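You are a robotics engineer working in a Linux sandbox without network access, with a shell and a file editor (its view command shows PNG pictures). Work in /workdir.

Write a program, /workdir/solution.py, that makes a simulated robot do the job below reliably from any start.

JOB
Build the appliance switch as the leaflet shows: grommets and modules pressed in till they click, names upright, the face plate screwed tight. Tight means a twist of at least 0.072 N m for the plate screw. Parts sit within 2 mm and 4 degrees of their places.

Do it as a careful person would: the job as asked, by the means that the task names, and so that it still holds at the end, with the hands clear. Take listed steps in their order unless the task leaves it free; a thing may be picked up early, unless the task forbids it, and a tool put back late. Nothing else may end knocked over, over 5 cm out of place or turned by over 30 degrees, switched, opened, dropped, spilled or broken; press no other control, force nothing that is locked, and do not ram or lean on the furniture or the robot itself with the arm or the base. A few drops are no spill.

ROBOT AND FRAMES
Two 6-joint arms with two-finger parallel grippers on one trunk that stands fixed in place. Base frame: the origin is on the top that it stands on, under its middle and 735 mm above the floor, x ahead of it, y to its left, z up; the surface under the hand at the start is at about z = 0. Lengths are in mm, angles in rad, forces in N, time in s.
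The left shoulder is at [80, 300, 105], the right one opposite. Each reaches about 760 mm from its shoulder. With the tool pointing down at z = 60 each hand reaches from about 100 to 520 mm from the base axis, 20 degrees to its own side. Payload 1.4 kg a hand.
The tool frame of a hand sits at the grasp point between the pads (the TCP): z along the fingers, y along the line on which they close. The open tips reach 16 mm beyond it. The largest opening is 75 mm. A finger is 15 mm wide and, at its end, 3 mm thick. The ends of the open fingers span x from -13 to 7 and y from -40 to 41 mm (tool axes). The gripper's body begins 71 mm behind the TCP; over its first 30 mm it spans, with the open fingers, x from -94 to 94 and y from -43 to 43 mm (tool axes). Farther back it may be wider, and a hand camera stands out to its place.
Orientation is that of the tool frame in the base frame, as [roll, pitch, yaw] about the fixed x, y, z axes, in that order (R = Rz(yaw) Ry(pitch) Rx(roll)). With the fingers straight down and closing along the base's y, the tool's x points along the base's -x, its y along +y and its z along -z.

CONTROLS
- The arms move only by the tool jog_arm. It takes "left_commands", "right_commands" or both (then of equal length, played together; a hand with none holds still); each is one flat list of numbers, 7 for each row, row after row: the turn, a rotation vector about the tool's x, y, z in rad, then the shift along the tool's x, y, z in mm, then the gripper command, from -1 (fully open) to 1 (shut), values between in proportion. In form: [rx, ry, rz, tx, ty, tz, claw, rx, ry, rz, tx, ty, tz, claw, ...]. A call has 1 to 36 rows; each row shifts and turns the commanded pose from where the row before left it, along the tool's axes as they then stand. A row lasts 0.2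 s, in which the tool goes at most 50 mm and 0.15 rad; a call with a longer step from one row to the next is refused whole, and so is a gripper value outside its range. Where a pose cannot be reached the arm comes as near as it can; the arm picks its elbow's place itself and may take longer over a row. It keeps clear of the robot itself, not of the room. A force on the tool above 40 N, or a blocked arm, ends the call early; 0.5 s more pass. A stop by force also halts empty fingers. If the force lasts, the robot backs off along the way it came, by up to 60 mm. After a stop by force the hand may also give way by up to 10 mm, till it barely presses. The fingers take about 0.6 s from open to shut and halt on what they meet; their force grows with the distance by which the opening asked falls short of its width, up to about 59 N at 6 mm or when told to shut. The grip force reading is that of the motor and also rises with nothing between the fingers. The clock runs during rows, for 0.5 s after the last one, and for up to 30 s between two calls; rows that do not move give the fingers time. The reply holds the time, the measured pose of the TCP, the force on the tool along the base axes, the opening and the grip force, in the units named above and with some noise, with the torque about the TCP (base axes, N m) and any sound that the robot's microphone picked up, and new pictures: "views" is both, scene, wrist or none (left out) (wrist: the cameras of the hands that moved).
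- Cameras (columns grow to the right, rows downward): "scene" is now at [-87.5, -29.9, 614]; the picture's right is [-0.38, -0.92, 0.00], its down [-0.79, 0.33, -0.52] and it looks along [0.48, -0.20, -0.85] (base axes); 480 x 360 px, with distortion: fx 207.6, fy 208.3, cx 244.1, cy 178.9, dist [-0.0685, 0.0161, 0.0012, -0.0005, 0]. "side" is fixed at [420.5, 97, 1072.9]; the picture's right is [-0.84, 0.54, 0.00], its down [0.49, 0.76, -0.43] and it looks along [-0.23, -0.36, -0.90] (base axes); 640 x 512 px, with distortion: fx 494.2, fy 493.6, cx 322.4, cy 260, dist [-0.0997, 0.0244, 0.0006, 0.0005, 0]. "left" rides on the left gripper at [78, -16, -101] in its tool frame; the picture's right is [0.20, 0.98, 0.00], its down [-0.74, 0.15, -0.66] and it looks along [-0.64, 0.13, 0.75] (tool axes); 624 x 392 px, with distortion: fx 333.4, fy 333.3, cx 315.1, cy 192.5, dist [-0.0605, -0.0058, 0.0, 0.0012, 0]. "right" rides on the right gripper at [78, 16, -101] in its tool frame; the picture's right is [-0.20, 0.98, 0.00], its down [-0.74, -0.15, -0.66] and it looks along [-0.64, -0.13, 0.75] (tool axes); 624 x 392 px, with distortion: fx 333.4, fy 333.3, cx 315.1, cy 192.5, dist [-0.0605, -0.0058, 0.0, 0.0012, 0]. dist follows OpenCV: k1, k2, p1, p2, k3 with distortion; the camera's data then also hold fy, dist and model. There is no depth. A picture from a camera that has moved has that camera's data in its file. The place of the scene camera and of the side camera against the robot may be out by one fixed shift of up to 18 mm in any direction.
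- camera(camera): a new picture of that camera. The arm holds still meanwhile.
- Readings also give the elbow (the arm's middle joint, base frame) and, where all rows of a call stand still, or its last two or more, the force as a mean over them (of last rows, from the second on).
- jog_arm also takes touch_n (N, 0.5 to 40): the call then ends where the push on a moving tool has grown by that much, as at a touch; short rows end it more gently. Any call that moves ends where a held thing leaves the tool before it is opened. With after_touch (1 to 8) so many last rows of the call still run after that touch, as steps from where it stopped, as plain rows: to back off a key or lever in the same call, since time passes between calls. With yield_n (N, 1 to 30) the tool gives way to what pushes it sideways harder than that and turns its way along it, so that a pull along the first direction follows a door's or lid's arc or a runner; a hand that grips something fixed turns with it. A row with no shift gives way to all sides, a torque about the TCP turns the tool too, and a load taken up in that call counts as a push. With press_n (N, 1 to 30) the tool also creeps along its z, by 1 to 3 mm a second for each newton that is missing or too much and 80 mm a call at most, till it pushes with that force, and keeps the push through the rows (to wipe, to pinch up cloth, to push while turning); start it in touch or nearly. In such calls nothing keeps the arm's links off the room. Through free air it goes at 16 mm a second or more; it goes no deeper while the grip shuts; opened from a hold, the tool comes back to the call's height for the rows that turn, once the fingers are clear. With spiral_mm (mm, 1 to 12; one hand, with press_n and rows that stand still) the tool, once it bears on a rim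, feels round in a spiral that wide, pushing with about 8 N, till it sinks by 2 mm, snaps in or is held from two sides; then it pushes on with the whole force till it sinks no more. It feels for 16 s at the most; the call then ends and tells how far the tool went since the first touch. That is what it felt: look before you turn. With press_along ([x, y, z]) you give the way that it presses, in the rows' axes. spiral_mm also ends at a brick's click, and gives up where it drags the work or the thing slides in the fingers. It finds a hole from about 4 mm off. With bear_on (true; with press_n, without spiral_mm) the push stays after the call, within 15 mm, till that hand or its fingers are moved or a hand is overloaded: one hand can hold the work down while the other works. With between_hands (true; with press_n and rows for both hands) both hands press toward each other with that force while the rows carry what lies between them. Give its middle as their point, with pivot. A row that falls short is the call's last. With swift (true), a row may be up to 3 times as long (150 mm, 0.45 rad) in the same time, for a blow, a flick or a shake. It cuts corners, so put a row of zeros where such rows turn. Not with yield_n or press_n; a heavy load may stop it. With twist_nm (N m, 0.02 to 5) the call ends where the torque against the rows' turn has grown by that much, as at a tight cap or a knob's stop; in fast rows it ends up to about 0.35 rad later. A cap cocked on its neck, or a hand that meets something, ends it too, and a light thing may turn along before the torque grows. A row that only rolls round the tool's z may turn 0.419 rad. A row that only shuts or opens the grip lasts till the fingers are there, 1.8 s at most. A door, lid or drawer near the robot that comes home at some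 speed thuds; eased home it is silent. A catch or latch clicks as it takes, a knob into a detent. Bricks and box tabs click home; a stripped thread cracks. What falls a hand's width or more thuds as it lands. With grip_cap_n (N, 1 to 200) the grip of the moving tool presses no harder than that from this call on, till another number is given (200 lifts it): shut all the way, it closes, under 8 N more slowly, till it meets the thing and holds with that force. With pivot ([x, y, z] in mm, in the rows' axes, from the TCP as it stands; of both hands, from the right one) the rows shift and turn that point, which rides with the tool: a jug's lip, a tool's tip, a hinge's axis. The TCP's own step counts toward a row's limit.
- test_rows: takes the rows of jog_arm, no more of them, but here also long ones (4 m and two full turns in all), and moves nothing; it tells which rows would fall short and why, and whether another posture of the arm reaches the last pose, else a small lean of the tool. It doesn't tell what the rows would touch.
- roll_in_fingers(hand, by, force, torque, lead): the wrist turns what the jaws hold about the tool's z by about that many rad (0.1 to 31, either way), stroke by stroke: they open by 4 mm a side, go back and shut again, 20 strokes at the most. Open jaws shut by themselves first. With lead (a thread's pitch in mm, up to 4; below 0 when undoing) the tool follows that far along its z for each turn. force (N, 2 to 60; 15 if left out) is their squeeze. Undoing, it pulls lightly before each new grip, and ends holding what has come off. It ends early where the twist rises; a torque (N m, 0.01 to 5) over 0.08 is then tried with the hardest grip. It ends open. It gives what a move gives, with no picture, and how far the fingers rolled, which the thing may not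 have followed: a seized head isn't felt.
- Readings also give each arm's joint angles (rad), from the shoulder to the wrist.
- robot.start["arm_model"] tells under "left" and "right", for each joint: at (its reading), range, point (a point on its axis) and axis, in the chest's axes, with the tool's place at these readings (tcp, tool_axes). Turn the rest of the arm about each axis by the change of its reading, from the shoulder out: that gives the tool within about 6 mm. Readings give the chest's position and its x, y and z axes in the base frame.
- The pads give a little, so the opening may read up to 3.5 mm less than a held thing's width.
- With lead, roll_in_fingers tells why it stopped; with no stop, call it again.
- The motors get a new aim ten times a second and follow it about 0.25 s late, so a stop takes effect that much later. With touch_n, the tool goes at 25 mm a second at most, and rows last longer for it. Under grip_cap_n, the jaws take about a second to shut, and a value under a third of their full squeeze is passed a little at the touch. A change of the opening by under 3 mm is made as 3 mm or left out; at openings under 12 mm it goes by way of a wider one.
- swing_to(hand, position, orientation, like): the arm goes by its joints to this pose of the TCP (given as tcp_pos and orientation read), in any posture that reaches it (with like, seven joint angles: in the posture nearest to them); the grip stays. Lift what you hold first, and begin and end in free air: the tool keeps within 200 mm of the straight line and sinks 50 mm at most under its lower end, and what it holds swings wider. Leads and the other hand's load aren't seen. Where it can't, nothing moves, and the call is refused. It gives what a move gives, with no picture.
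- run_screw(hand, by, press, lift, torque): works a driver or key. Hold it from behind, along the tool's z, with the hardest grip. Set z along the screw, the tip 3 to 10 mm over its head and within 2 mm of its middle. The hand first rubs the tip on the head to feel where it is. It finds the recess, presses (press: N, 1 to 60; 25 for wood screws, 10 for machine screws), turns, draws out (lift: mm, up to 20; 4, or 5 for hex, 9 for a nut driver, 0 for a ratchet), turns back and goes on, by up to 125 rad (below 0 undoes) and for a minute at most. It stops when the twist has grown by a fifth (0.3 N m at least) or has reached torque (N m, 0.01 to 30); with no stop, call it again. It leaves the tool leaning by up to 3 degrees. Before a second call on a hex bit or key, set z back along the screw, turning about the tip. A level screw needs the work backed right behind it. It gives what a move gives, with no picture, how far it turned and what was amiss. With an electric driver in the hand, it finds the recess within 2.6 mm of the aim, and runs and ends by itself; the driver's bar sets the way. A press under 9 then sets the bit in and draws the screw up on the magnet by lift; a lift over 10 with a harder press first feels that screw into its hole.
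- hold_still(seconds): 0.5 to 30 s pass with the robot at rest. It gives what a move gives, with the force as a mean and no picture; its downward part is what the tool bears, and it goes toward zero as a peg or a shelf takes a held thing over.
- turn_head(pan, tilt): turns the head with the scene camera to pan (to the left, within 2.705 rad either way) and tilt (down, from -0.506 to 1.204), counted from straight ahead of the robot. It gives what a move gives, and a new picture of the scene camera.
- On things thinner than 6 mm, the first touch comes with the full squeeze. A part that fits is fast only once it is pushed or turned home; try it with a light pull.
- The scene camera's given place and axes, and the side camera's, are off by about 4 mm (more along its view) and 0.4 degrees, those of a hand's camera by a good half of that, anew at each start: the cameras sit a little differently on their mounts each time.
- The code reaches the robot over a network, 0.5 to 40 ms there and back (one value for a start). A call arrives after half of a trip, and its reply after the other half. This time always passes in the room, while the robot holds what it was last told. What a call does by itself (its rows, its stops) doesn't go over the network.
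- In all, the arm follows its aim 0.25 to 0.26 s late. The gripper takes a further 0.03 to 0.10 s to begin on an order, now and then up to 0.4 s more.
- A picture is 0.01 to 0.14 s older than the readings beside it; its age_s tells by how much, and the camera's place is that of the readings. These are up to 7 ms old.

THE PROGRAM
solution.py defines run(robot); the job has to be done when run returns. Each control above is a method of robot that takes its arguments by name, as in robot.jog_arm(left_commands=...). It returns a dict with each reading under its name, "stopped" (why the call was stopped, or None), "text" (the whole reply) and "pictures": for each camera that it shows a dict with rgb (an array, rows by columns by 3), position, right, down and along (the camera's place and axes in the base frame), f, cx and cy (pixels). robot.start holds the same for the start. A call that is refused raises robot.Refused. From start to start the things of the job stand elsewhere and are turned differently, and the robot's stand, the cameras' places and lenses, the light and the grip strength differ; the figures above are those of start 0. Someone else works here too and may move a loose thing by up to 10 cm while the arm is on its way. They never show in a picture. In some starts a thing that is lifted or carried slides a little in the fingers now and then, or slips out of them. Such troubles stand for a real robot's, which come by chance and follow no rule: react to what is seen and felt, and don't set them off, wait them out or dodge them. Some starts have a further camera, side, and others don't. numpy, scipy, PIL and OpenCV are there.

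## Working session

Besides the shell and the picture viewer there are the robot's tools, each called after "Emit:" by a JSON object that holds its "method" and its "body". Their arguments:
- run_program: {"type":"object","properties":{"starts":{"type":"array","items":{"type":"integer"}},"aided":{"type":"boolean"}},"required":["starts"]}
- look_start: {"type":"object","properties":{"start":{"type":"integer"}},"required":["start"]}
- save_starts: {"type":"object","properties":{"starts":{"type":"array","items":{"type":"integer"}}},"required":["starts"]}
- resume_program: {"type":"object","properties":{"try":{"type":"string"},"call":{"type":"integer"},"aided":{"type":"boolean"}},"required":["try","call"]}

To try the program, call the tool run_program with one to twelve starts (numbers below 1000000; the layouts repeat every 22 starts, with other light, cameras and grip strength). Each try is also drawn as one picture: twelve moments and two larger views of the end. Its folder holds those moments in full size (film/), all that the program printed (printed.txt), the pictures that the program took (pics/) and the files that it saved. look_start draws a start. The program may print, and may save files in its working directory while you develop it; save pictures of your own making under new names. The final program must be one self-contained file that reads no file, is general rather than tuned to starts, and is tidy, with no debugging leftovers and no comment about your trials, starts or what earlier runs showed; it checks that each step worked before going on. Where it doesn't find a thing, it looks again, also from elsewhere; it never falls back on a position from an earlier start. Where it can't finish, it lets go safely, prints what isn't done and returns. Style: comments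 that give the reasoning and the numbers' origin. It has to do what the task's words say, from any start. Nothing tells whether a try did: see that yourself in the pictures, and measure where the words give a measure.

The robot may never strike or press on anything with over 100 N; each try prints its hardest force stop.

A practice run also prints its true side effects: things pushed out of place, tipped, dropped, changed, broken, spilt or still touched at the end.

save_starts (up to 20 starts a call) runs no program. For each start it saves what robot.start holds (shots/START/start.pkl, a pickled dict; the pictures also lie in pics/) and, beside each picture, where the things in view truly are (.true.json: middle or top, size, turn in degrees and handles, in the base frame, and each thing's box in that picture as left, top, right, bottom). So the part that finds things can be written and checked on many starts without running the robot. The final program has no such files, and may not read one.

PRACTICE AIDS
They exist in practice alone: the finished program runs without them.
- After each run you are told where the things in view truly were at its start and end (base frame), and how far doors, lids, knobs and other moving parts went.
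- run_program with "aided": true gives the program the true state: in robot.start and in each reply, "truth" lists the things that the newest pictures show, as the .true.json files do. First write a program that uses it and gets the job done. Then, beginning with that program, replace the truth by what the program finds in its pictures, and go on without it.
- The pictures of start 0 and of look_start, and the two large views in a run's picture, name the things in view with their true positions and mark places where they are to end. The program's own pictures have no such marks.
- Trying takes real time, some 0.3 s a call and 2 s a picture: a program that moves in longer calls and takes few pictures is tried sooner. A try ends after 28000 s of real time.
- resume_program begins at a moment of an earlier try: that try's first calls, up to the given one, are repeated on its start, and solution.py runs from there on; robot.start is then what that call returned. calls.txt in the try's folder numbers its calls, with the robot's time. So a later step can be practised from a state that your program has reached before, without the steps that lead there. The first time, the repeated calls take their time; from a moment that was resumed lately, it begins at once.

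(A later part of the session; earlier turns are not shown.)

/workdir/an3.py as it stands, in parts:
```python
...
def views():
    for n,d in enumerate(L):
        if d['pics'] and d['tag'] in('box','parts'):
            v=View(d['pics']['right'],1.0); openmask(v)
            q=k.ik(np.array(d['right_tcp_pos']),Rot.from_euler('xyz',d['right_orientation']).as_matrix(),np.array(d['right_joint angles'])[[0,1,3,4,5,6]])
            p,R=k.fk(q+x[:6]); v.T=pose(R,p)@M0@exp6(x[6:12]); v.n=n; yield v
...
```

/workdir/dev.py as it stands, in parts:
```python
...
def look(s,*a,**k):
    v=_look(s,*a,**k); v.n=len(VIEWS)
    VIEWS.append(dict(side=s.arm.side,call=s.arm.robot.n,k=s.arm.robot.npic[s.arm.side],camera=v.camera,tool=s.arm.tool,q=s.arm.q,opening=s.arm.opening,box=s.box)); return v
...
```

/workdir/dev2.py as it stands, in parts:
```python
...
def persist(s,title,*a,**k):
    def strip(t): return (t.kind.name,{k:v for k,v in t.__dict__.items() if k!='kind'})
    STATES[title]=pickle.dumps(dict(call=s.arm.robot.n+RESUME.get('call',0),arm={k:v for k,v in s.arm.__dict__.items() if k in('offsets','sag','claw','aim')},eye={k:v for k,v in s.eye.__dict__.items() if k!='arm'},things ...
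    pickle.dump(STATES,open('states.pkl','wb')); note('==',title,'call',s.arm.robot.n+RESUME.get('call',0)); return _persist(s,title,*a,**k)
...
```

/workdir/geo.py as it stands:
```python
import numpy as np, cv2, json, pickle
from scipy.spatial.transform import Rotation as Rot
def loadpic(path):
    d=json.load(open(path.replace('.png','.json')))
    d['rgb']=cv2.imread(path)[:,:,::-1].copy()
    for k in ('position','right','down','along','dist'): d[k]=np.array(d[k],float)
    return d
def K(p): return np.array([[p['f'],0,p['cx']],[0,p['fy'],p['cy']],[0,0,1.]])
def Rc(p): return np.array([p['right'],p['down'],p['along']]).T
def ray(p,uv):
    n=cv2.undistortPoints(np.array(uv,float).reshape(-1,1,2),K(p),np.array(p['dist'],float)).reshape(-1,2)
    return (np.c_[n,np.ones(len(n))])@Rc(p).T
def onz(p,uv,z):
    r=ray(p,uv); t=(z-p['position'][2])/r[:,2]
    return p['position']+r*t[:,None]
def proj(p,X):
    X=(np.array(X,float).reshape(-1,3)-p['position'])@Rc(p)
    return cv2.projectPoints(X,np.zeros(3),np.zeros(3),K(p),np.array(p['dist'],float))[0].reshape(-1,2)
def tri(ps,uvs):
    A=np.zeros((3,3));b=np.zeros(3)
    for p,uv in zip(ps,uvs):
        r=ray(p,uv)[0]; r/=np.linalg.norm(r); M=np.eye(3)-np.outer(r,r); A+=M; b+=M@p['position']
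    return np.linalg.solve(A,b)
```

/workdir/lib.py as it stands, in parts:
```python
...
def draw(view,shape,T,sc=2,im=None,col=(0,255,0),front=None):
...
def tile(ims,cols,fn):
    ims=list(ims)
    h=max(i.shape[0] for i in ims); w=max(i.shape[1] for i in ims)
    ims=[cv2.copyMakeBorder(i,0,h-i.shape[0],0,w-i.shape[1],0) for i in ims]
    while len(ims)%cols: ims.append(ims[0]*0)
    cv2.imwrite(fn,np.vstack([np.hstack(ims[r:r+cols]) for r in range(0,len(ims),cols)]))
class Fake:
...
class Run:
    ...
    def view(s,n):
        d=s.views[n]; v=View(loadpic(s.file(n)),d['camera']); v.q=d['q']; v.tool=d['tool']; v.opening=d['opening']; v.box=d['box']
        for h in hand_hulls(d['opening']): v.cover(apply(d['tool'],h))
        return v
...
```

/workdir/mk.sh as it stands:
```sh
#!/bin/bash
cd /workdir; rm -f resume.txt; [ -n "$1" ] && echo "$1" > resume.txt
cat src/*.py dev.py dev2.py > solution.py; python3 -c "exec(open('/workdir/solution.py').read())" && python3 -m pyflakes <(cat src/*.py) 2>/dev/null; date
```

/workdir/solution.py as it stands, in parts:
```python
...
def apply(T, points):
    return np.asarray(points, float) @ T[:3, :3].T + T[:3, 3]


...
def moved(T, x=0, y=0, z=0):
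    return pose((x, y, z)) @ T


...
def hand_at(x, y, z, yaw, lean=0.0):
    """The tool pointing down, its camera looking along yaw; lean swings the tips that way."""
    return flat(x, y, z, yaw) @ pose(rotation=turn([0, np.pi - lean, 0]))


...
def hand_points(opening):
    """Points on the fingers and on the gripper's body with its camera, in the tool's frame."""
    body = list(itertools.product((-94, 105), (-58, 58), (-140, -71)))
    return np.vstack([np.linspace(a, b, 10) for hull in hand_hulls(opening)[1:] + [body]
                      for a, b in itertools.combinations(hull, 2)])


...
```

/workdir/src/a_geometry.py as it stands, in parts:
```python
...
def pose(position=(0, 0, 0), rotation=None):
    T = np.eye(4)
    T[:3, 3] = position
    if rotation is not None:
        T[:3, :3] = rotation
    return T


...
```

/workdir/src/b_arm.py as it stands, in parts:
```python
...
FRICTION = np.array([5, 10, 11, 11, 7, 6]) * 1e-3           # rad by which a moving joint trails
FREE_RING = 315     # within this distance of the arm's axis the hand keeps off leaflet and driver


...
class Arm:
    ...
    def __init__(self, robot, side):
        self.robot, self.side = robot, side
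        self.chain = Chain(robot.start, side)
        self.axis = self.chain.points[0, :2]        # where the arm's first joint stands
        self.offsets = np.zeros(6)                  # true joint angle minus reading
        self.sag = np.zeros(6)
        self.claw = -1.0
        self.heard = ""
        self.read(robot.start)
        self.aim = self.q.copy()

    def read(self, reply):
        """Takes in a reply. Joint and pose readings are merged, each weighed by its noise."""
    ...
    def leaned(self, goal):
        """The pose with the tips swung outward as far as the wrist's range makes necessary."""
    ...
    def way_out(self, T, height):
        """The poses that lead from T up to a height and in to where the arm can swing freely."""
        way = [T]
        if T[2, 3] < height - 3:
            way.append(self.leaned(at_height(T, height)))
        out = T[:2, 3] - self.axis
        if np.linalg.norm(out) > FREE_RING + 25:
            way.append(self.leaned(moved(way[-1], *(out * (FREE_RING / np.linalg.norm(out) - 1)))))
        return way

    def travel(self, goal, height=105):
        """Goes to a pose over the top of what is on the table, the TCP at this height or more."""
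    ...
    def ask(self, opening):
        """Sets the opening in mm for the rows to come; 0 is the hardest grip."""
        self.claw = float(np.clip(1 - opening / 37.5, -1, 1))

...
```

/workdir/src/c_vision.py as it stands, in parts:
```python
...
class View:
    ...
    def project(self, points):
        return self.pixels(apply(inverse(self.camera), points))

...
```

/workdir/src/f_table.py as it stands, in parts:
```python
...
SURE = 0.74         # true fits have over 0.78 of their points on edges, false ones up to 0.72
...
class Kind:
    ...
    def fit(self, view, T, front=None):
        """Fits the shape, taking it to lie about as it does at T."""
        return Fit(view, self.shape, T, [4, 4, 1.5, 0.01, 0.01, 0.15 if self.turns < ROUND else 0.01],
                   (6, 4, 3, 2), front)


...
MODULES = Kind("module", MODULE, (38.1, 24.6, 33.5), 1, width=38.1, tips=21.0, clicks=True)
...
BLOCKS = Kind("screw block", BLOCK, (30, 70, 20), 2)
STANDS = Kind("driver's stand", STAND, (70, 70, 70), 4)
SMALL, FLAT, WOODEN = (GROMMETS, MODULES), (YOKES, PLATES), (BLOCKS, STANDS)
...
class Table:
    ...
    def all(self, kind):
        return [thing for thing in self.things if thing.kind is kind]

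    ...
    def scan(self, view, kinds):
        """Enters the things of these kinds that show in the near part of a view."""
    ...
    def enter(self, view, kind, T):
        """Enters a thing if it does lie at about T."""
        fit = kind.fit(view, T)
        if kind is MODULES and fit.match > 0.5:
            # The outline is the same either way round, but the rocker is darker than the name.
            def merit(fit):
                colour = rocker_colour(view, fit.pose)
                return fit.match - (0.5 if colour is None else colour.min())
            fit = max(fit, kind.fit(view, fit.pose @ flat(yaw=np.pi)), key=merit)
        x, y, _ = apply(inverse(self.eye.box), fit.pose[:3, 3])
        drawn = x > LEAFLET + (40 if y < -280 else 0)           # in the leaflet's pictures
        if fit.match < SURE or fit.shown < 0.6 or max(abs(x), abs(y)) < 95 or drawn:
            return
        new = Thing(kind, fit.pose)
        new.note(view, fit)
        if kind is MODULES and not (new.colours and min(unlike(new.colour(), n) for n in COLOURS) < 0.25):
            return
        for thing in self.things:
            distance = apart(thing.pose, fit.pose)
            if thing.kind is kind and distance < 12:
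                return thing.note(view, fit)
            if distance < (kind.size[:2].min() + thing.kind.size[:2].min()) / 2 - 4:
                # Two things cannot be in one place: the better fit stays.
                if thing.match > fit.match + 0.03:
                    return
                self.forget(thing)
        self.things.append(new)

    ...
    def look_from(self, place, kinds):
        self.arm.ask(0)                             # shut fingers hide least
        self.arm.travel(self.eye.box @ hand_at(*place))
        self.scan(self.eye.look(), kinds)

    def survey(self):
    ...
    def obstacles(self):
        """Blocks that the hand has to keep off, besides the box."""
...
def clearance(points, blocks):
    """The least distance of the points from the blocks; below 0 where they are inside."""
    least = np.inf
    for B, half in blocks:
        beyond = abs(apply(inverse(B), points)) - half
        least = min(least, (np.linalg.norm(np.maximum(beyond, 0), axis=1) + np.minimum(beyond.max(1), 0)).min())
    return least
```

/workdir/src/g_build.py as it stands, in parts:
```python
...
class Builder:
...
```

```bash
cd /workdir; cat > t12.py <<'E'
from lib import *
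ims=[]
for n,kind in ((0,BLOCKS),(1,BLOCKS),(4,BLOCKS),(6,MODULES),(9,STANDS)):
    r=Run(f'runs/023_start{n}'); st=pickle.load(open(f'shots/{n}/start.pkl','rb')); b=Builder(Fake(st)); b.eye.box=r.views[-1]['box']
    for k in range(8,14):
        v=r.view(k); before=list(b.table.things); b.table.scan(v,[kind])
        for t in b.table.things:
            if t not in before and (t.match<.9 or kind is STANDS):
                print(n,k,t.pose[:3,3],t.match,t.colours); im=draw(v,kind.shape,t.pose,2); c=v.project(t.pose[:3,3])*2; ims.append(cv2.getRectSubPix(im,(330,330),(round(c[0]),round(c[1]))))
tile(ims[:12],4,'v/a.png')
E
python3 t12.py
```

```text
0 11 [ 406.15 -756.26   -0.8 ] 0.8285714285714286 []
1 11 [ 409.27 -766.64   -0.83] 0.7948717948717948 []
4 10 [  51.81 -845.23    0.94] 0.8596491228070176 []
6 8 [ 317.52 -601.56    0.01] 0.8852459016393442 [array([0.26, 0.24, 0.24], dtype=float32)]
6 8 [ 385.07 -558.61   -0.08] 0.8688524590163934 [array([0.82, 0.3 , 0.28], dtype=float32)]
6 10 [ 207.56 -570.09    1.59] 0.864406779661017 [array([0.77, 0.76, 0.75], dtype=float32)]
9 8 [ 404.77 -593.83    0.72] 0.9375 []
```

View /workdir/v/a.png

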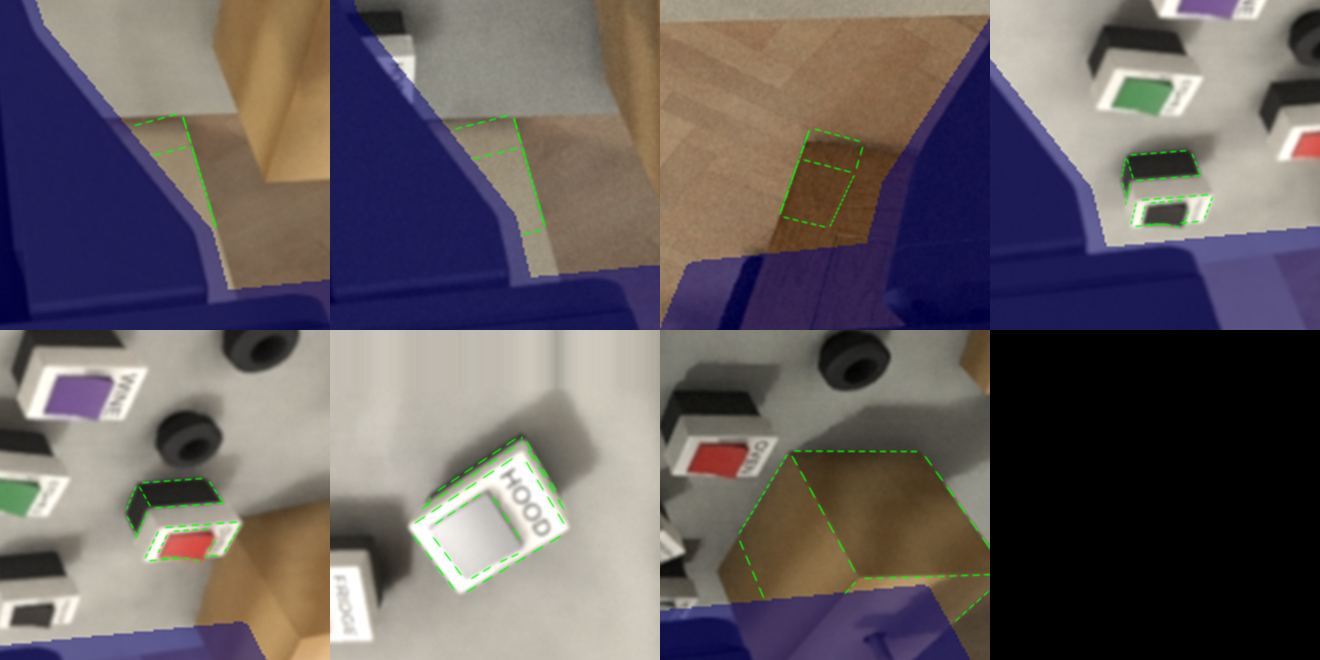

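```bash
cd /workdir; python3 - <<'E'
s=open('src/b_arm.py').read()
s=s.replace('''FREE_RING = 315     # within this distance of the arm's axis the hand keeps off leaflet and driver
''','')
s=s.replace('''        self.claw = -1.0
''','''        self.ring = 290                             # how far from its axis the hand swings freely
        self.claw = -1.0
''')
s=s.replace('''        out = T[:2, 3] - self.axis
        if np.linalg.norm(out) > FREE_RING + 25:
            way.append(self.leaned(moved(way[-1], *(out * (FREE_RING / np.linalg.norm(out) - 1)))))
        return way
''','''        if self.reach(T) > self.ring + 1:
            way.append(self.leaned(self.drawn_in(way[-1], self.ring)))
        return way

    def reach(self, T):
        return np.linalg.norm(T[:2, 3] - self.axis)

    def drawn_in(self, T, reach):
        return moved(T, *((T[:2, 3] - self.axis) * min(0, reach / self.reach(T) - 1)))
''')
open('src/b_arm.py','w').write(s)
s=open('src/f_table.py').read()
s=s.replace('''        if fit.match < SURE or fit.shown < 0.6 or max(abs(x), abs(y)) < 95 or drawn:
            return
''','''        if max(abs(x), abs(y)) < 95 or drawn or self.arm.reach(fit.pose) > (600 if kind is STANDS else 540):
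            return
        # Plain blocks have few edges, which floor boards and furniture can mimic.
        if fit.match < SURE + 0.08 * (kind in WOODEN) or fit.shown < 0.6:
            return
''')
s=s.replace('''        self.arm.ask(0)                             # shut fingers hide least
        self.arm.travel(self.eye.box @ hand_at(*place))
        self.scan(self.eye.look(), kinds)
''','''        """Looks from a place, or from nearer the arm's axis if the driver is or may be in the way."""
        arm, T = self.arm, self.eye.box @ hand_at(*place)
        if not self.all(STANDS) or clearance(apply(T, hand_points(0)), self.obstacles()) < 15:
            T = arm.drawn_in(T, arm.ring)
        arm.ask(0)                                  # shut fingers hide least
        arm.travel(T)
        self.scan(self.eye.look(), kinds)
        if self.all(STANDS):
            # The hand's corners lie 115 mm from the TCP, the driver's 30 mm from its middle.
            arm.ring = min(340, *(arm.reach(stand.pose) - 150 for stand in self.all(STANDS)))
''')
open('src/f_table.py','w').write(s)
s=open('dev2.py').read()
s=s.replace("('offsets','sag','claw','aim')","('offsets','sag','claw','aim','ring')")
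open('dev2.py','w').write(s)
E
./mk.sh
```

```text
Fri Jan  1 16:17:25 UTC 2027
```

Emit:
{"method": "run_program", "body": {"starts": [11,12,13,14,15,16,17,18], "aided": true}}

```text
start 11: the program ran to its end; ended at 743 s after 431 calls; force stops 0; side effects: none; picture: runs/024_start11/film.png
truly, at the start (base frame, mm): grid yoke middle [187.0, -98.0, 22.0], turned -90.0 degrees; grid yoke middle [265.0, -99.0, 22.0], turned -90.0 degrees; face plate middle [392.0, -100.0, 22.0], turned -90.0 degrees; cable grommet middle [352.0, -447.0, 8.0], turned -85.0 degrees; cable grommet middle [392.0, -528.0, 8.0], turned -83.0 degrees; oven switch module middle [307.0, -511.0, 17.0], turned -77.0 degrees; hob switch module middle [256.0, -575.0, 17.0], turned -85.0 degrees; hood switch module middle [393.0, -592.0, 17.0], turned -103.0 degrees; boiling tap switch module middle [182.0, -467.0, 17.0], turned -78.0 degrees; fridge switch module middle [208.0, -647.0, 17.0], turned -94.0 degrees; freezer switch module middle [335.0, -571.0, 17.0], turned -101.0 degrees; dishwasher switch module middle [220.0, -517.0, 17.0], turned -80.0 degrees; wine cooler switch module middle [272.0, -445.0, 17.0], turned -82.0 degrees; leg socket middle [356.0, 243.0, 28.0], turned -90.0 degrees; levelling foot middle [465.0, 243.0, 21.0], turned -90.0 degrees; socket block middle [310.0, 243.0, 9.0], turned -90.0 degrees
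truly, at the end (base frame, mm): grid yoke middle [323.0, -295.0, 52.0], turned -90.0 degrees; grid yoke middle [387.0, -295.0, 52.0], turned -90.0 degrees; face plate middle [392.0, -100.0, 22.0], turned -90.0 degrees; cable grommet middle [367.0, -267.0, 23.0], turned -145.0 degrees; cable grommet middle [367.0, -323.0, 23.0], turned 37.0 degrees; oven switch module middle [307.0, -511.0, 17.0], turned -77.0 degrees; hob switch module middle [256.0, -575.0, 17.0], turned -85.0 degrees; hood switch module middle [393.0, -592.0, 17.0], turned -103.0 degrees; boiling tap switch module middle [182.0, -467.0, 17.0], turned -78.0 degrees; fridge switch module middle [208.0, -647.0, 17.0], turned -94.0 degrees; freezer switch module middle [335.0, -571.0, 17.0], turned -101.0 degrees; dishwasher switch module middle [220.0, -517.0, 17.0], turned -80.0 degrees; wine cooler switch module middle [272.0, -445.0, 17.0], turned -82.0 degrees; plate screw middle [442.0, -521.0, 21.0], turned -115.0 degrees; leg socket middle [356.0, 243.0, 28.0], turned -90.0 degrees; levelling foot middle [465.0, 243.0, 21.0], turned -90.0 degrees
tap module: from close by, the module has another colour
tap module: no module is to be found
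tap module: no module is to be found
tap module: no module is to be found
tap module: no module is to be found
tap module: no module is to be found
tap module: no module is to be found
tap module: no module is to be found
Stopped: tap module: given up. Not done: tap module, hood module, hob module, oven module, wine module, dishes module, freezer module, fridge module, face plate, setting the left screw, setting the right screw, tightening the left screw, tightening the right screw.

start 12: the program ran to its end; ended at 984 s after 552 calls; force stops 0; side effects: none; picture: runs/024_start12/film.png
truly, at the start (base frame, mm): grid yoke middle [228.0, -92.0, 22.0], turned -89.0 degrees; grid yoke middle [306.0, -90.0, 22.0], turned -89.0 degrees; face plate middle [433.0, -87.0, 22.0], turned -89.0 degrees; cable grommet middle [398.0, -465.0, 8.0], turned -94.0 degrees; cable grommet middle [395.0, -511.0, 8.0], turned -94.0 degrees; oven switch module middle [198.0, -372.0, 17.0], turned -93.0 degrees; hob switch module middle [127.0, -530.0, 17.0], turned -81.0 degrees; hood switch module middle [354.0, -639.0, 17.0], turned -70.0 degrees; boiling tap switch module middle [182.0, -450.0, 17.0], turned -62.0 degrees; fridge switch module middle [216.0, -604.0, 17.0], turned -51.0 degrees; freezer switch module middle [337.0, -512.0, 17.0], turned -79.0 degrees; dishwasher switch module middle [292.0, -562.0, 17.0], turned -75.0 degrees; wine cooler switch module middle [311.0, -443.0, 17.0], turned -88.0 degrees; leg socket middle [356.0, 243.0, 28.0], turned -90.0 degrees; levelling foot middle [465.0, 243.0, 21.0], turned -90.0 degrees; socket block middle [310.0, 243.0, 9.0], turned -90.0 degrees
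truly, at the end (base frame, mm): grid yoke middle [323.0, -295.0, 52.0], turned -90.0 degrees; grid yoke middle [387.0, -295.0, 52.0], turned -90.0 degrees; face plate middle [433.0, -87.0, 22.0], turned -89.0 degrees; cable grommet middle [367.0, -267.0, 23.0], turned 176.0 degrees; cable grommet middle [367.0, -323.0, 23.0], turned -35.0 degrees; oven switch module middle [198.0, -372.0, 17.0], turned -93.0 degrees; hob switch module middle [127.0, -530.0, 17.0], turned -81.0 degrees; hood switch module middle [388.0, -308.0, 58.0], turned -90.0 degrees; boiling tap switch module middle [387.0, -335.0, 56.0], turned -90.0 degrees; fridge switch module middle [216.0, -604.0, 17.0], turned -51.0 degrees; freezer switch module middle [337.0, -512.0, 17.0], turned -79.0 degrees; dishwasher switch module middle [292.0, -562.0, 17.0], turned -75.0 degrees; wine cooler switch module middle [311.0, -443.0, 17.0], turned -88.0 degrees; leg socket middle [356.0, 243.0, 28.0], turned -90.0 degrees; levelling foot middle [465.0, 243.0, 21.0], turned -90.0 degrees; socket block middle [310.0, 243.0, 9.0], turned -90.0 degrees
truly, parts that move: way bar (green end pushed in: it drives in; red: o slides from -5 (shut) to 5 (open) mm: 5 at the start, 5 to 5 on the way, 5 at the end; electric cross screwdriver shaft turns from 0 (shut) to 360 (open) degrees: -0 at the start, -0 to -0 on the way, -0 at the end
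top yoke: it stands on the rim
hood module: it does not sit in its place (match 0.91, off by [ 0.02  2.32  6.15  0.04  0.02 -0.01])
hood module: no module is to be found
hood module: no module is to be found
hood module: no module is to be found
hood module: no module is to be found
hood module: no module is to be found
hood module: no module is to be found
hood module: no module is to be found
Stopped: hood module: given up. Not done: hood module, hob module, oven module, wine module, dishes module, freezer module, fridge module, face plate, setting the left screw, setting the right screw, tightening the left screw, tightening the right screw.

start 13: the program ran to its end; ended at 2048 s after 977 calls; force stops 1, the hardest at 40 N; side effects: none; picture: runs/024_start13/film.png
truly, at the start (base frame, mm): grid yoke middle [162.0, -90.0, 22.0], turned -87.0 degrees; grid yoke middle [240.0, -86.0, 22.0], turned -87.0 degrees; face plate middle [366.0, -81.0, 22.0], turned -87.0 degrees; cable grommet middle [340.0, -466.0, 8.0], turned -124.0 degrees; cable grommet middle [435.0, -510.0, 8.0], turned -122.0 degrees; oven switch module middle [336.0, -518.0, 17.0], turned -82.0 degrees; hob switch module middle [142.0, -519.0, 17.0], turned -64.0 degrees; hood switch module middle [318.0, -637.0, 17.0], turned -78.0 degrees; boiling tap switch module middle [183.0, -373.0, 17.0], turned -88.0 degrees; fridge switch module middle [191.0, -595.0, 17.0], turned -99.0 degrees; freezer switch module middle [294.0, -583.0, 17.0], turned -75.0 degrees; dishwasher switch module middle [279.0, -532.0, 17.0], turned -89.0 degrees; wine cooler switch module middle [254.0, -480.0, 17.0], turned -114.0 degrees; leg socket middle [356.0, 243.0, 28.0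], turned -90.0 degrees; levelling foot middle [465.0, 243.0, 21.0], turned -90.0 degrees; socket block middle [310.0, 243.0, 9.0], turned -90.0 degrees
truly, at the end (base frame, mm): grid yoke middle [323.0, -294.0, 52.0], turned -90.0 degrees; grid yoke middle [387.0, -294.0, 52.0], turned -90.0 degrees; face plate middle [355.0, -294.0, 64.0], turned -90.0 degrees; cable grommet middle [366.0, -266.0, 23.0], turned 145.0 degrees; cable grommet middle [366.0, -322.0, 23.0], turned -2.0 degrees; oven switch module middle [387.0, -254.0, 57.0], turned -90.0 degrees; hob switch module middle [387.0, -281.0, 56.0], turned -91.0 degrees; hood switch module middle [387.0, -308.0, 56.0], turned -91.0 degrees; boiling tap switch module middle [387.0, -335.0, 56.0], turned -90.0 degrees; fridge switch module middle [323.0, -254.0, 56.0], turned -91.0 degrees; freezer switch module middle [323.0, -281.0, 56.0], turned -91.0 degrees; dishwasher switch module middle [323.0, -308.0, 56.0], turned -91.0 degrees; wine cooler switch module middle [323.0, -335.0, 56.0], turned -90.0 degrees; leg socket middle [356.0, 243.0, 28.0], turned -90.0 degrees; levelling foot middle [465.0, 243.0, 21.0], turned -90.0 degrees; socket block middle [310.0, 243.0, 9.0], turned -90.0 degrees
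left grommet: it stands on the rim
left grommet: it stands on the rim
left grommet: it stands on the rim
freezer module: it stands on the rim
setting the right screw: the screw block is not where it was seen
setting the right screw: it stands on the rim
tightening the left screw: stopped in row 24 (right hand): the force on the tool passed its limit at 40 N (the readings are from after the stop); the commanded pose is now the measured one
The switch is built.

start 14: the program ran to its end; ended at 781 s after 436 calls; force stops 0; side effects: lg tube2 tipped; lg tube2 was pushed out of place; picture: runs/024_start14/film.png
truly, at the start (base frame, mm): grid yoke middle [105.0, -62.0, 22.0], turned -98.0 degrees; grid yoke middle [182.0, -73.0, 22.0], turned -98.0 degrees; face plate middle [308.0, -92.0, 22.0], turned -98.0 degrees; cable grommet middle [390.0, -455.0, 8.0], turned -90.0 degrees; cable grommet middle [364.0, -508.0, 8.0], turned -81.0 degrees; oven switch module middle [311.0, -504.0, 17.0], turned -98.0 degrees; hob switch module middle [163.0, -523.0, 17.0], turned -67.0 degrees; hood switch module middle [325.0, -630.0, 17.0], turned -70.0 degrees; boiling tap switch module middle [172.0, -332.0, 17.0], turned -84.0 degrees; fridge switch module middle [148.0, -619.0, 17.0], turned -57.0 degrees; freezer switch module middle [246.0, -467.0, 17.0], turned -99.0 degrees; dishwasher switch module middle [186.0, -399.0, 17.0], turned -99.0 degrees; wine cooler switch module middle [328.0, -446.0, 17.0], turned -88.0 degrees; leg socket middle [356.0, 243.0, 28.0], turned -90.0 degrees; levelling foot middle [465.0, 243.0, 21.0], turned -90.0 degrees; socket block middle [310.0, 243.0, 9.0], turned -90.0 degrees
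truly, at the end (base frame, mm): grid yoke middle [323.0, -295.0, 52.0], turned -90.0 degrees; grid yoke middle [387.0, -295.0, 52.0], turned -90.0 degrees; face plate middle [308.0, -92.0, 22.0], turned -98.0 degrees; cable grommet middle [367.0, -267.0, 23.0], turned -150.0 degrees; cable grommet middle [367.0, -323.0, 23.0], turned 9.0 degrees; oven switch module middle [311.0, -504.0, 17.0], turned -98.0 degrees; hob switch module middle [163.0, -523.0, 17.0], turned -67.0 degrees; hood switch module middle [325.0, -630.0, 17.0], turned -70.0 degrees; boiling tap switch module middle [172.0, -332.0, 17.0], turned -84.0 degrees; fridge switch module middle [148.0, -619.0, 17.0], turned -57.0 degrees; freezer switch module middle [246.0, -467.0, 17.0], turned -99.0 degrees; dishwasher switch module middle [186.0, -399.0, 17.0], turned -99.0 degrees; wine cooler switch module middle [328.0, -446.0, 17.0], turned -88.0 degrees; plate screw middle [447.0, -519.0, 21.0], turned -75.0 degrees; leg socket middle [356.0, 243.0, 28.0], turned -90.0 degrees; levelling foot middle [465.0, 243.0, 21.0], turned -90.0 degrees
tap module: from close by, the module has another colour
tap module: the module is not where it was seen
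tap module: no module is to be found
tap module: no module is to be found
tap module: no module is to be found
tap module: no module is to be found
tap module: no module is to be found
tap module: no module is to be found
Stopped: tap module: given up. Not done: tap module, hood module, hob module, oven module, wine module, dishes module, freezer module, fridge module, face plate, setting the left screw, setting the right screw, tightening the left screw, tightening the right screw.

start 15: the program ran to its end; ended at 1095 s after 659 calls; force stops 0; side effects: none; picture: runs/024_start15/film.png
truly, at the start (base frame, mm): grid yoke middle [111.0, -110.0, 22.0], turned -84.0 degrees; grid yoke middle [188.0, -102.0, 22.0], turned -84.0 degrees; face plate middle [315.0, -89.0, 22.0], turned -84.0 degrees; cable grommet middle [343.0, -452.0, 8.0], turned -102.0 degrees; cable grommet middle [378.0, -515.0, 8.0], turned -57.0 degrees; oven switch module middle [316.0, -501.0, 17.0], turned -84.0 degrees; hob switch module middle [180.0, -590.0, 17.0], turned -105.0 degrees; hood switch module middle [277.0, -665.0, 17.0], turned -88.0 degrees; boiling tap switch module middle [202.0, -362.0, 17.0], turned -94.0 degrees; fridge switch module middle [113.0, -583.0, 17.0], turned -108.0 degrees; freezer switch module middle [177.0, -486.0, 17.0], turned -90.0 degrees; dishwasher switch module middle [290.0, -557.0, 17.0], turned -111.0 degrees; wine cooler switch module middle [284.0, -443.0, 17.0], turned -93.0 degrees; leg socket middle [356.0, 243.0, 28.0], turned -90.0 degrees; levelling foot middle [465.0, 243.0, 21.0], turned -90.0 degrees; socket block middle [310.0, 243.0, 9.0], turned -90.0 degrees
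truly, at the end (base frame, mm): grid yoke middle [323.0, -295.0, 52.0], turned -90.0 degrees; grid yoke middle [387.0, -295.0, 52.0], turned -90.0 degrees; face plate middle [315.0, -89.0, 22.0], turned -84.0 degrees; cable grommet middle [367.0, -267.0, 23.0], turned -163.0 degrees; cable grommet middle [367.0, -323.0, 23.0], turned 34.0 degrees; oven switch module middle [387.0, -254.0, 56.0], turned -91.0 degrees; hob switch module middle [387.0, -281.0, 56.0], turned -91.0 degrees; hood switch module middle [387.0, -308.0, 56.0], turned -90.0 degrees; boiling tap switch module middle [387.0, -335.0, 56.0], turned -91.0 degrees; fridge switch module middle [113.0, -583.0, 17.0], turned -108.0 degrees; freezer switch module middle [177.0, -486.0, 17.0], turned -90.0 degrees; dishwasher switch module middle [323.0, -309.0, 57.0], turned -91.0 degrees; wine cooler switch module middle [323.0, -335.0, 56.0], turned -91.0 degrees; leg socket middle [356.0, 243.0, 28.0], turned -90.0 degrees; levelling foot middle [465.0, 243.0, 21.0], turned -90.0 degrees; socket block middle [310.0, 243.0, 9.0], turned -90.0 degrees
dishes module: it does not sit in its place (match 0.69, off by [ 0.46 -5.82  3.97 -0.26  0.01  0.  ])
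dishes module: no module is to be found
dishes module: no module is to be found
dishes module: no module is to be found
dishes module: no module is to be found
dishes module: no module is to be found
dishes module: no module is to be found
dishes module: no module is to be found
Stopped: dishes module: given up. Not done: dishes module, freezer module, fridge module, face plate, setting the left screw, setting the right screw, tightening the left screw, tightening the right screw.

start 16: the program ran to its end; ended at 777 s after 447 calls; force stops 0; side effects: none; picture: runs/024_start16/film.png
truly, at the start (base frame, mm): grid yoke middle [179.0, -84.0, 22.0], turned -92.0 degrees; grid yoke middle [257.0, -87.0, 22.0], turned -92.0 degrees; face plate middle [384.0, -91.0, 22.0], turned -92.0 degrees; cable grommet middle [386.0, -453.0, 8.0], turned -100.0 degrees; cable grommet middle [390.0, -513.0, 8.0], turned -90.0 degrees; oven switch module middle [295.0, -518.0, 17.0], turned -82.0 degrees; hob switch module middle [177.0, -494.0, 17.0], turned -55.0 degrees; hood switch module middle [197.0, -561.0, 17.0], turned -85.0 degrees; boiling tap switch module middle [186.0, -401.0, 17.0], turned -68.0 degrees; fridge switch module middle [375.0, -611.0, 17.0], turned -79.0 degrees; freezer switch module middle [382.0, -559.0, 17.0], turned -92.0 degrees; dishwasher switch module middle [256.0, -467.0, 17.0], turned -77.0 degrees; wine cooler switch module middle [328.0, -472.0, 17.0], turned -102.0 degrees; leg socket middle [356.0, 243.0, 28.0], turned -90.0 degrees; levelling foot middle [465.0, 243.0, 21.0], turned -90.0 degrees; socket block middle [310.0, 243.0, 9.0], turned -90.0 degrees
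truly, at the end (base frame, mm): grid yoke middle [323.0, -296.0, 52.0], turned -90.0 degrees; grid yoke middle [387.0, -296.0, 52.0], turned -90.0 degrees; face plate middle [384.0, -91.0, 22.0], turned -92.0 degrees; cable grommet middle [367.0, -267.0, 23.0], turned -160.0 degrees; cable grommet middle [367.0, -323.0, 23.0], turned 0.0 degrees; oven switch module middle [295.0, -518.0, 17.0], turned -82.0 degrees; hob switch module middle [177.0, -494.0, 17.0], turned -55.0 degrees; hood switch module middle [197.0, -561.0, 17.0], turned -85.0 degrees; boiling tap switch module middle [168.0, -311.0, 17.0], turned -70.0 degrees; fridge switch module middle [375.0, -611.0, 17.0], turned -79.0 degrees; freezer switch module middle [382.0, -559.0, 17.0], turned -92.0 degrees; dishwasher switch module middle [256.0, -467.0, 17.0], turned -77.0 degrees; wine cooler switch module middle [328.0, -472.0, 17.0], turned -102.0 degrees; plate screw middle [444.0, -501.0, 21.0], turned -85.0 degrees; leg socket middle [356.0, 243.0, 28.0], turned -90.0 degrees; levelling foot middle [465.0, 243.0, 21.0], turned -90.0 degrees
truly, parts that move: way bar (green end pushed in: it drives in; red: o slides from -5 (shut) to 5 (open) mm: 5 at the start, 5 to 5 on the way, 5 at the end
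right grommet: the fingers shut to 0.0 mm, which is no grommet
tap module: the module is not where it was seen
tap module: a pose was out of reach
tap module: no module is to be found
tap module: no module is to be found
tap module: no module is to be found
tap module: no module is to be found
tap module: no module is to be found
tap module: no module is to be found
Stopped: tap module: given up. Not done: tap module, hood module, hob module, oven module, wine module, dishes module, freezer module, fridge module, face plate, setting the left screw, setting the right screw, tightening the left screw, tightening the right screw.

start 17: the program ran to its end; ended at 423 s after 222 calls; force stops 1, the hardest at 40 N; side effects: none; picture: runs/024_start17/film.png
truly, at the start (base frame, mm): grid yoke middle [152.0, -59.0, 22.0], turned -100.0 degrees; grid yoke middle [229.0, -72.0, 22.0], turned -100.0 degrees; face plate middle [354.0, -93.0, 22.0], turned -100.0 degrees; cable grommet middle [290.0, -454.0, 8.0], turned -89.0 degrees; cable grommet middle [366.0, -451.0, 8.0], turned -103.0 degrees; oven switch module middle [297.0, -510.0, 17.0], turned -106.0 degrees; hob switch module middle [190.0, -555.0, 17.0], turned -92.0 degrees; hood switch module middle [402.0, -612.0, 17.0], turned -88.0 degrees; boiling tap switch module middle [183.0, -369.0, 17.0], turned -100.0 degrees; fridge switch module middle [160.0, -615.0, 17.0], turned -125.0 degrees; freezer switch module middle [412.0, -562.0, 17.0], turned -55.0 degrees; dishwasher switch module middle [184.0, -479.0, 17.0], turned -88.0 degrees; wine cooler switch module middle [201.0, -420.0, 17.0], turned -89.0 degrees; plate screw middle [500.0, -505.0, 21.0], turned -109.0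 degrees; leg socket middle [356.0, 243.0, 28.0], turned -90.0 degrees; levelling foot middle [465.0, 243.0, 21.0], turned -90.0 degrees
truly, at the end (base frame, mm): grid yoke middle [152.0, -59.0, 22.0], turned -100.0 degrees; grid yoke middle [229.0, -72.0, 22.0], turned -100.0 degrees; face plate middle [354.0, -93.0, 22.0], turned -100.0 degrees; cable grommet middle [361.0, -292.0, 30.0], turned 126.0 degrees; cable grommet middle [367.0, -267.0, 23.0], turned -168.0 degrees; oven switch module middle [225.0, -518.0, 17.0], turned -104.0 degrees; hob switch module middle [190.0, -555.0, 17.0], turned -92.0 degrees; hood switch module middle [402.0, -612.0, 17.0], turned -88.0 degrees; boiling tap switch module middle [183.0, -369.0, 17.0], turned -100.0 degrees; fridge switch module middle [160.0, -615.0, 17.0], turned -125.0 degrees; freezer switch module middle [412.0, -562.0, 17.0], turned -55.0 degrees; dishwasher switch module middle [184.0, -479.0, 17.0], turned -88.0 degrees; wine cooler switch module middle [201.0, -420.0, 17.0], turned -89.0 degrees; leg socket middle [356.0, 243.0, 28.0], turned -90.0 degrees; levelling foot middle [465.0, 243.0, 21.0], turned -90.0 degrees; socket block middle [310.0, 243.0, 9.0], turned -90.0 degrees
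left grommet: stopped in row 3 (right hand): the force on the tool passed its limit at 40 N (the readings are from after the stop); the commanded pose is now the measured one
left grommet: it stands on the rim
left grommet: it stands on the rim
left grommet: it stands on the rim
left grommet: it stands on the rim
left grommet: it stands on the rim
left grommet: it stands on the rim
left grommet: it stands on the rim
Stopped: left grommet: given up. Not done: left grommet, right grommet, top yoke, bottom yoke, tap module, hood module, hob module, oven module, wine module, dishes module, freezer module, fridge module, face plate, setting the left screw, setting the right screw, tightening the left screw, tightening the right screw.

start 18: the program ran to its end; ended at 356 s after 225 calls; force stops 0; side effects: none; picture: runs/024_start18/film.png
truly, at the start (base frame, mm): grid yoke middle [191.0, -99.0, 22.0], turned -91.0 degrees; grid yoke middle [269.0, -100.0, 22.0], turned -91.0 degrees; face plate middle [396.0, -102.0, 22.0], turned -91.0 degrees; cable grommet middle [385.0, -457.0, 8.0], turned -93.0 degrees; cable grommet middle [399.0, -515.0, 8.0], turned -61.0 degrees; oven switch module middle [334.0, -508.0, 17.0], turned -105.0 degrees; hob switch module middle [178.0, -585.0, 17.0], turned -53.0 degrees; hood switch module middle [411.0, -567.0, 17.0], turned -98.0 degrees; boiling tap switch module middle [160.0, -353.0, 17.0], turned -103.0 degrees; fridge switch module middle [253.0, -623.0, 17.0], turned -80.0 degrees; freezer switch module middle [400.0, -612.0, 17.0], turned -97.0 degrees; dishwasher switch module middle [196.0, -409.0, 17.0], turned -119.0 degrees; wine cooler switch module middle [290.0, -456.0,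 17.0], turned -69.0 degrees; plate screw middle [458.0, -495.0, 21.0], turned -96.0 degrees; leg socket middle [356.0, 243.0, 28.0], turned -90.0 degrees; levelling foot middle [465.0, 243.0, 21.0], turned -90.0 degrees
truly, at the end (base frame, mm): grid yoke middle [323.0, -295.0, 52.0], turned -90.0 degrees; grid yoke middle [387.0, -295.0, 52.0], turned -90.0 degrees; face plate middle [396.0, -102.0, 22.0], turned -91.0 degrees; cable grommet middle [367.0, -267.0, 23.0], turned -152.0 degrees; cable grommet middle [367.0, -323.0, 23.0], turned 58.0 degrees; oven switch module middle [334.0, -508.0, 17.0], turned -105.0 degrees; hob switch module middle [178.0, -585.0, 17.0], turned -53.0 degrees; hood switch module middle [411.0, -567.0, 17.0], turned -98.0 degrees; boiling tap switch module middle [160.0, -353.0, 17.0], turned -103.0 degrees; fridge switch module middle [253.0, -623.0, 17.0], turned -80.0 degrees; freezer switch module middle [400.0, -612.0, 17.0], turned -97.0 degrees; dishwasher switch module middle [196.0, -409.0, 17.0], turned -119.0 degrees; wine cooler switch module middle [290.0, -456.0, 17.0], turned -69.0 degrees; leg socket middle [356.0, 243.0, 28.0], turned -90.0 degrees; levelling foot middle [465.0, 243.0, 21.0], turned -90.0 degrees; socket block middle [310.0, 243.0, 9.0], turned -90.0 degrees
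left grommet: it stands on the rim
tap module: a pose was out of reach
tap module: a pose was out of reach
tap module: a pose was out of reach
tap module: a pose was out of reach
tap module: a pose was out of reach
tap module: a pose was out of reach
tap module: a pose was out of reach
tap module: a pose was out of reach
Stopped: tap module: given up. Not done: tap module, hood module, hob module, oven module, wine module, dishes module, freezer module, fridge module, face plate, setting the left screw, setting the right screw, tightening the left screw, tightening the right screw.
```

```bash
cd /workdir; ls; wc -l src/*.py dev.py dev2.py; cat mk.sh; ls runs | tail -20
```

```text
D1.pkl
an1.py
an2.py
an3.py
an4.py
an5.py
an6.py
an7.py
an8.py
ba0.py
boxfit.py
cal0.pkl
crop.py
dev.py
dev2.py
ex1.py
ex10.py
ex2.py
ex3.py
ex4.py
ex5.py
ex6.py
ex7.py
ex8.py
ex9.py
ex_lib.py
excal.py
geo.py
held.pkl
kin.py
lib.py
mk.sh
mont.py
pics
runs
sh.py
shots
solution.py
src
start0
summ.py
t1.py
t10.py
t11.py
t12.py
t2.py
t3.py
t4.py
t5.py
t6.py
t7.py
t8.py
t9.py
v
vis0.py
   88 src/a_geometry.py
  279 src/b_arm.py
  206 src/c_vision.py
  144 src/d_shapes.py
  125 src/e_eye.py
  227 src/f_table.py
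  396 src/g_build.py
   38 dev.py
   65 dev2.py
 1568 total
#!/bin/bash
cd /workdir; rm -f resume.txt; [ -n "$1" ] && echo "$1" > resume.txt
cat src/*.py dev.py dev2.py > solution.py; python3 -c "exec(open('/workdir/solution.py').read())" && python3 -m pyflakes <(cat src/*.py) 2>/dev/null; date
022_start2
023_start0
023_start1
023_start10
023_start2
023_start3
023_start4
023_start5
023_start6
023_start7
023_start8
023_start9
024_start11
024_start12
024_start13
024_start14
024_start15
024_start16
024_start17
024_start18
```

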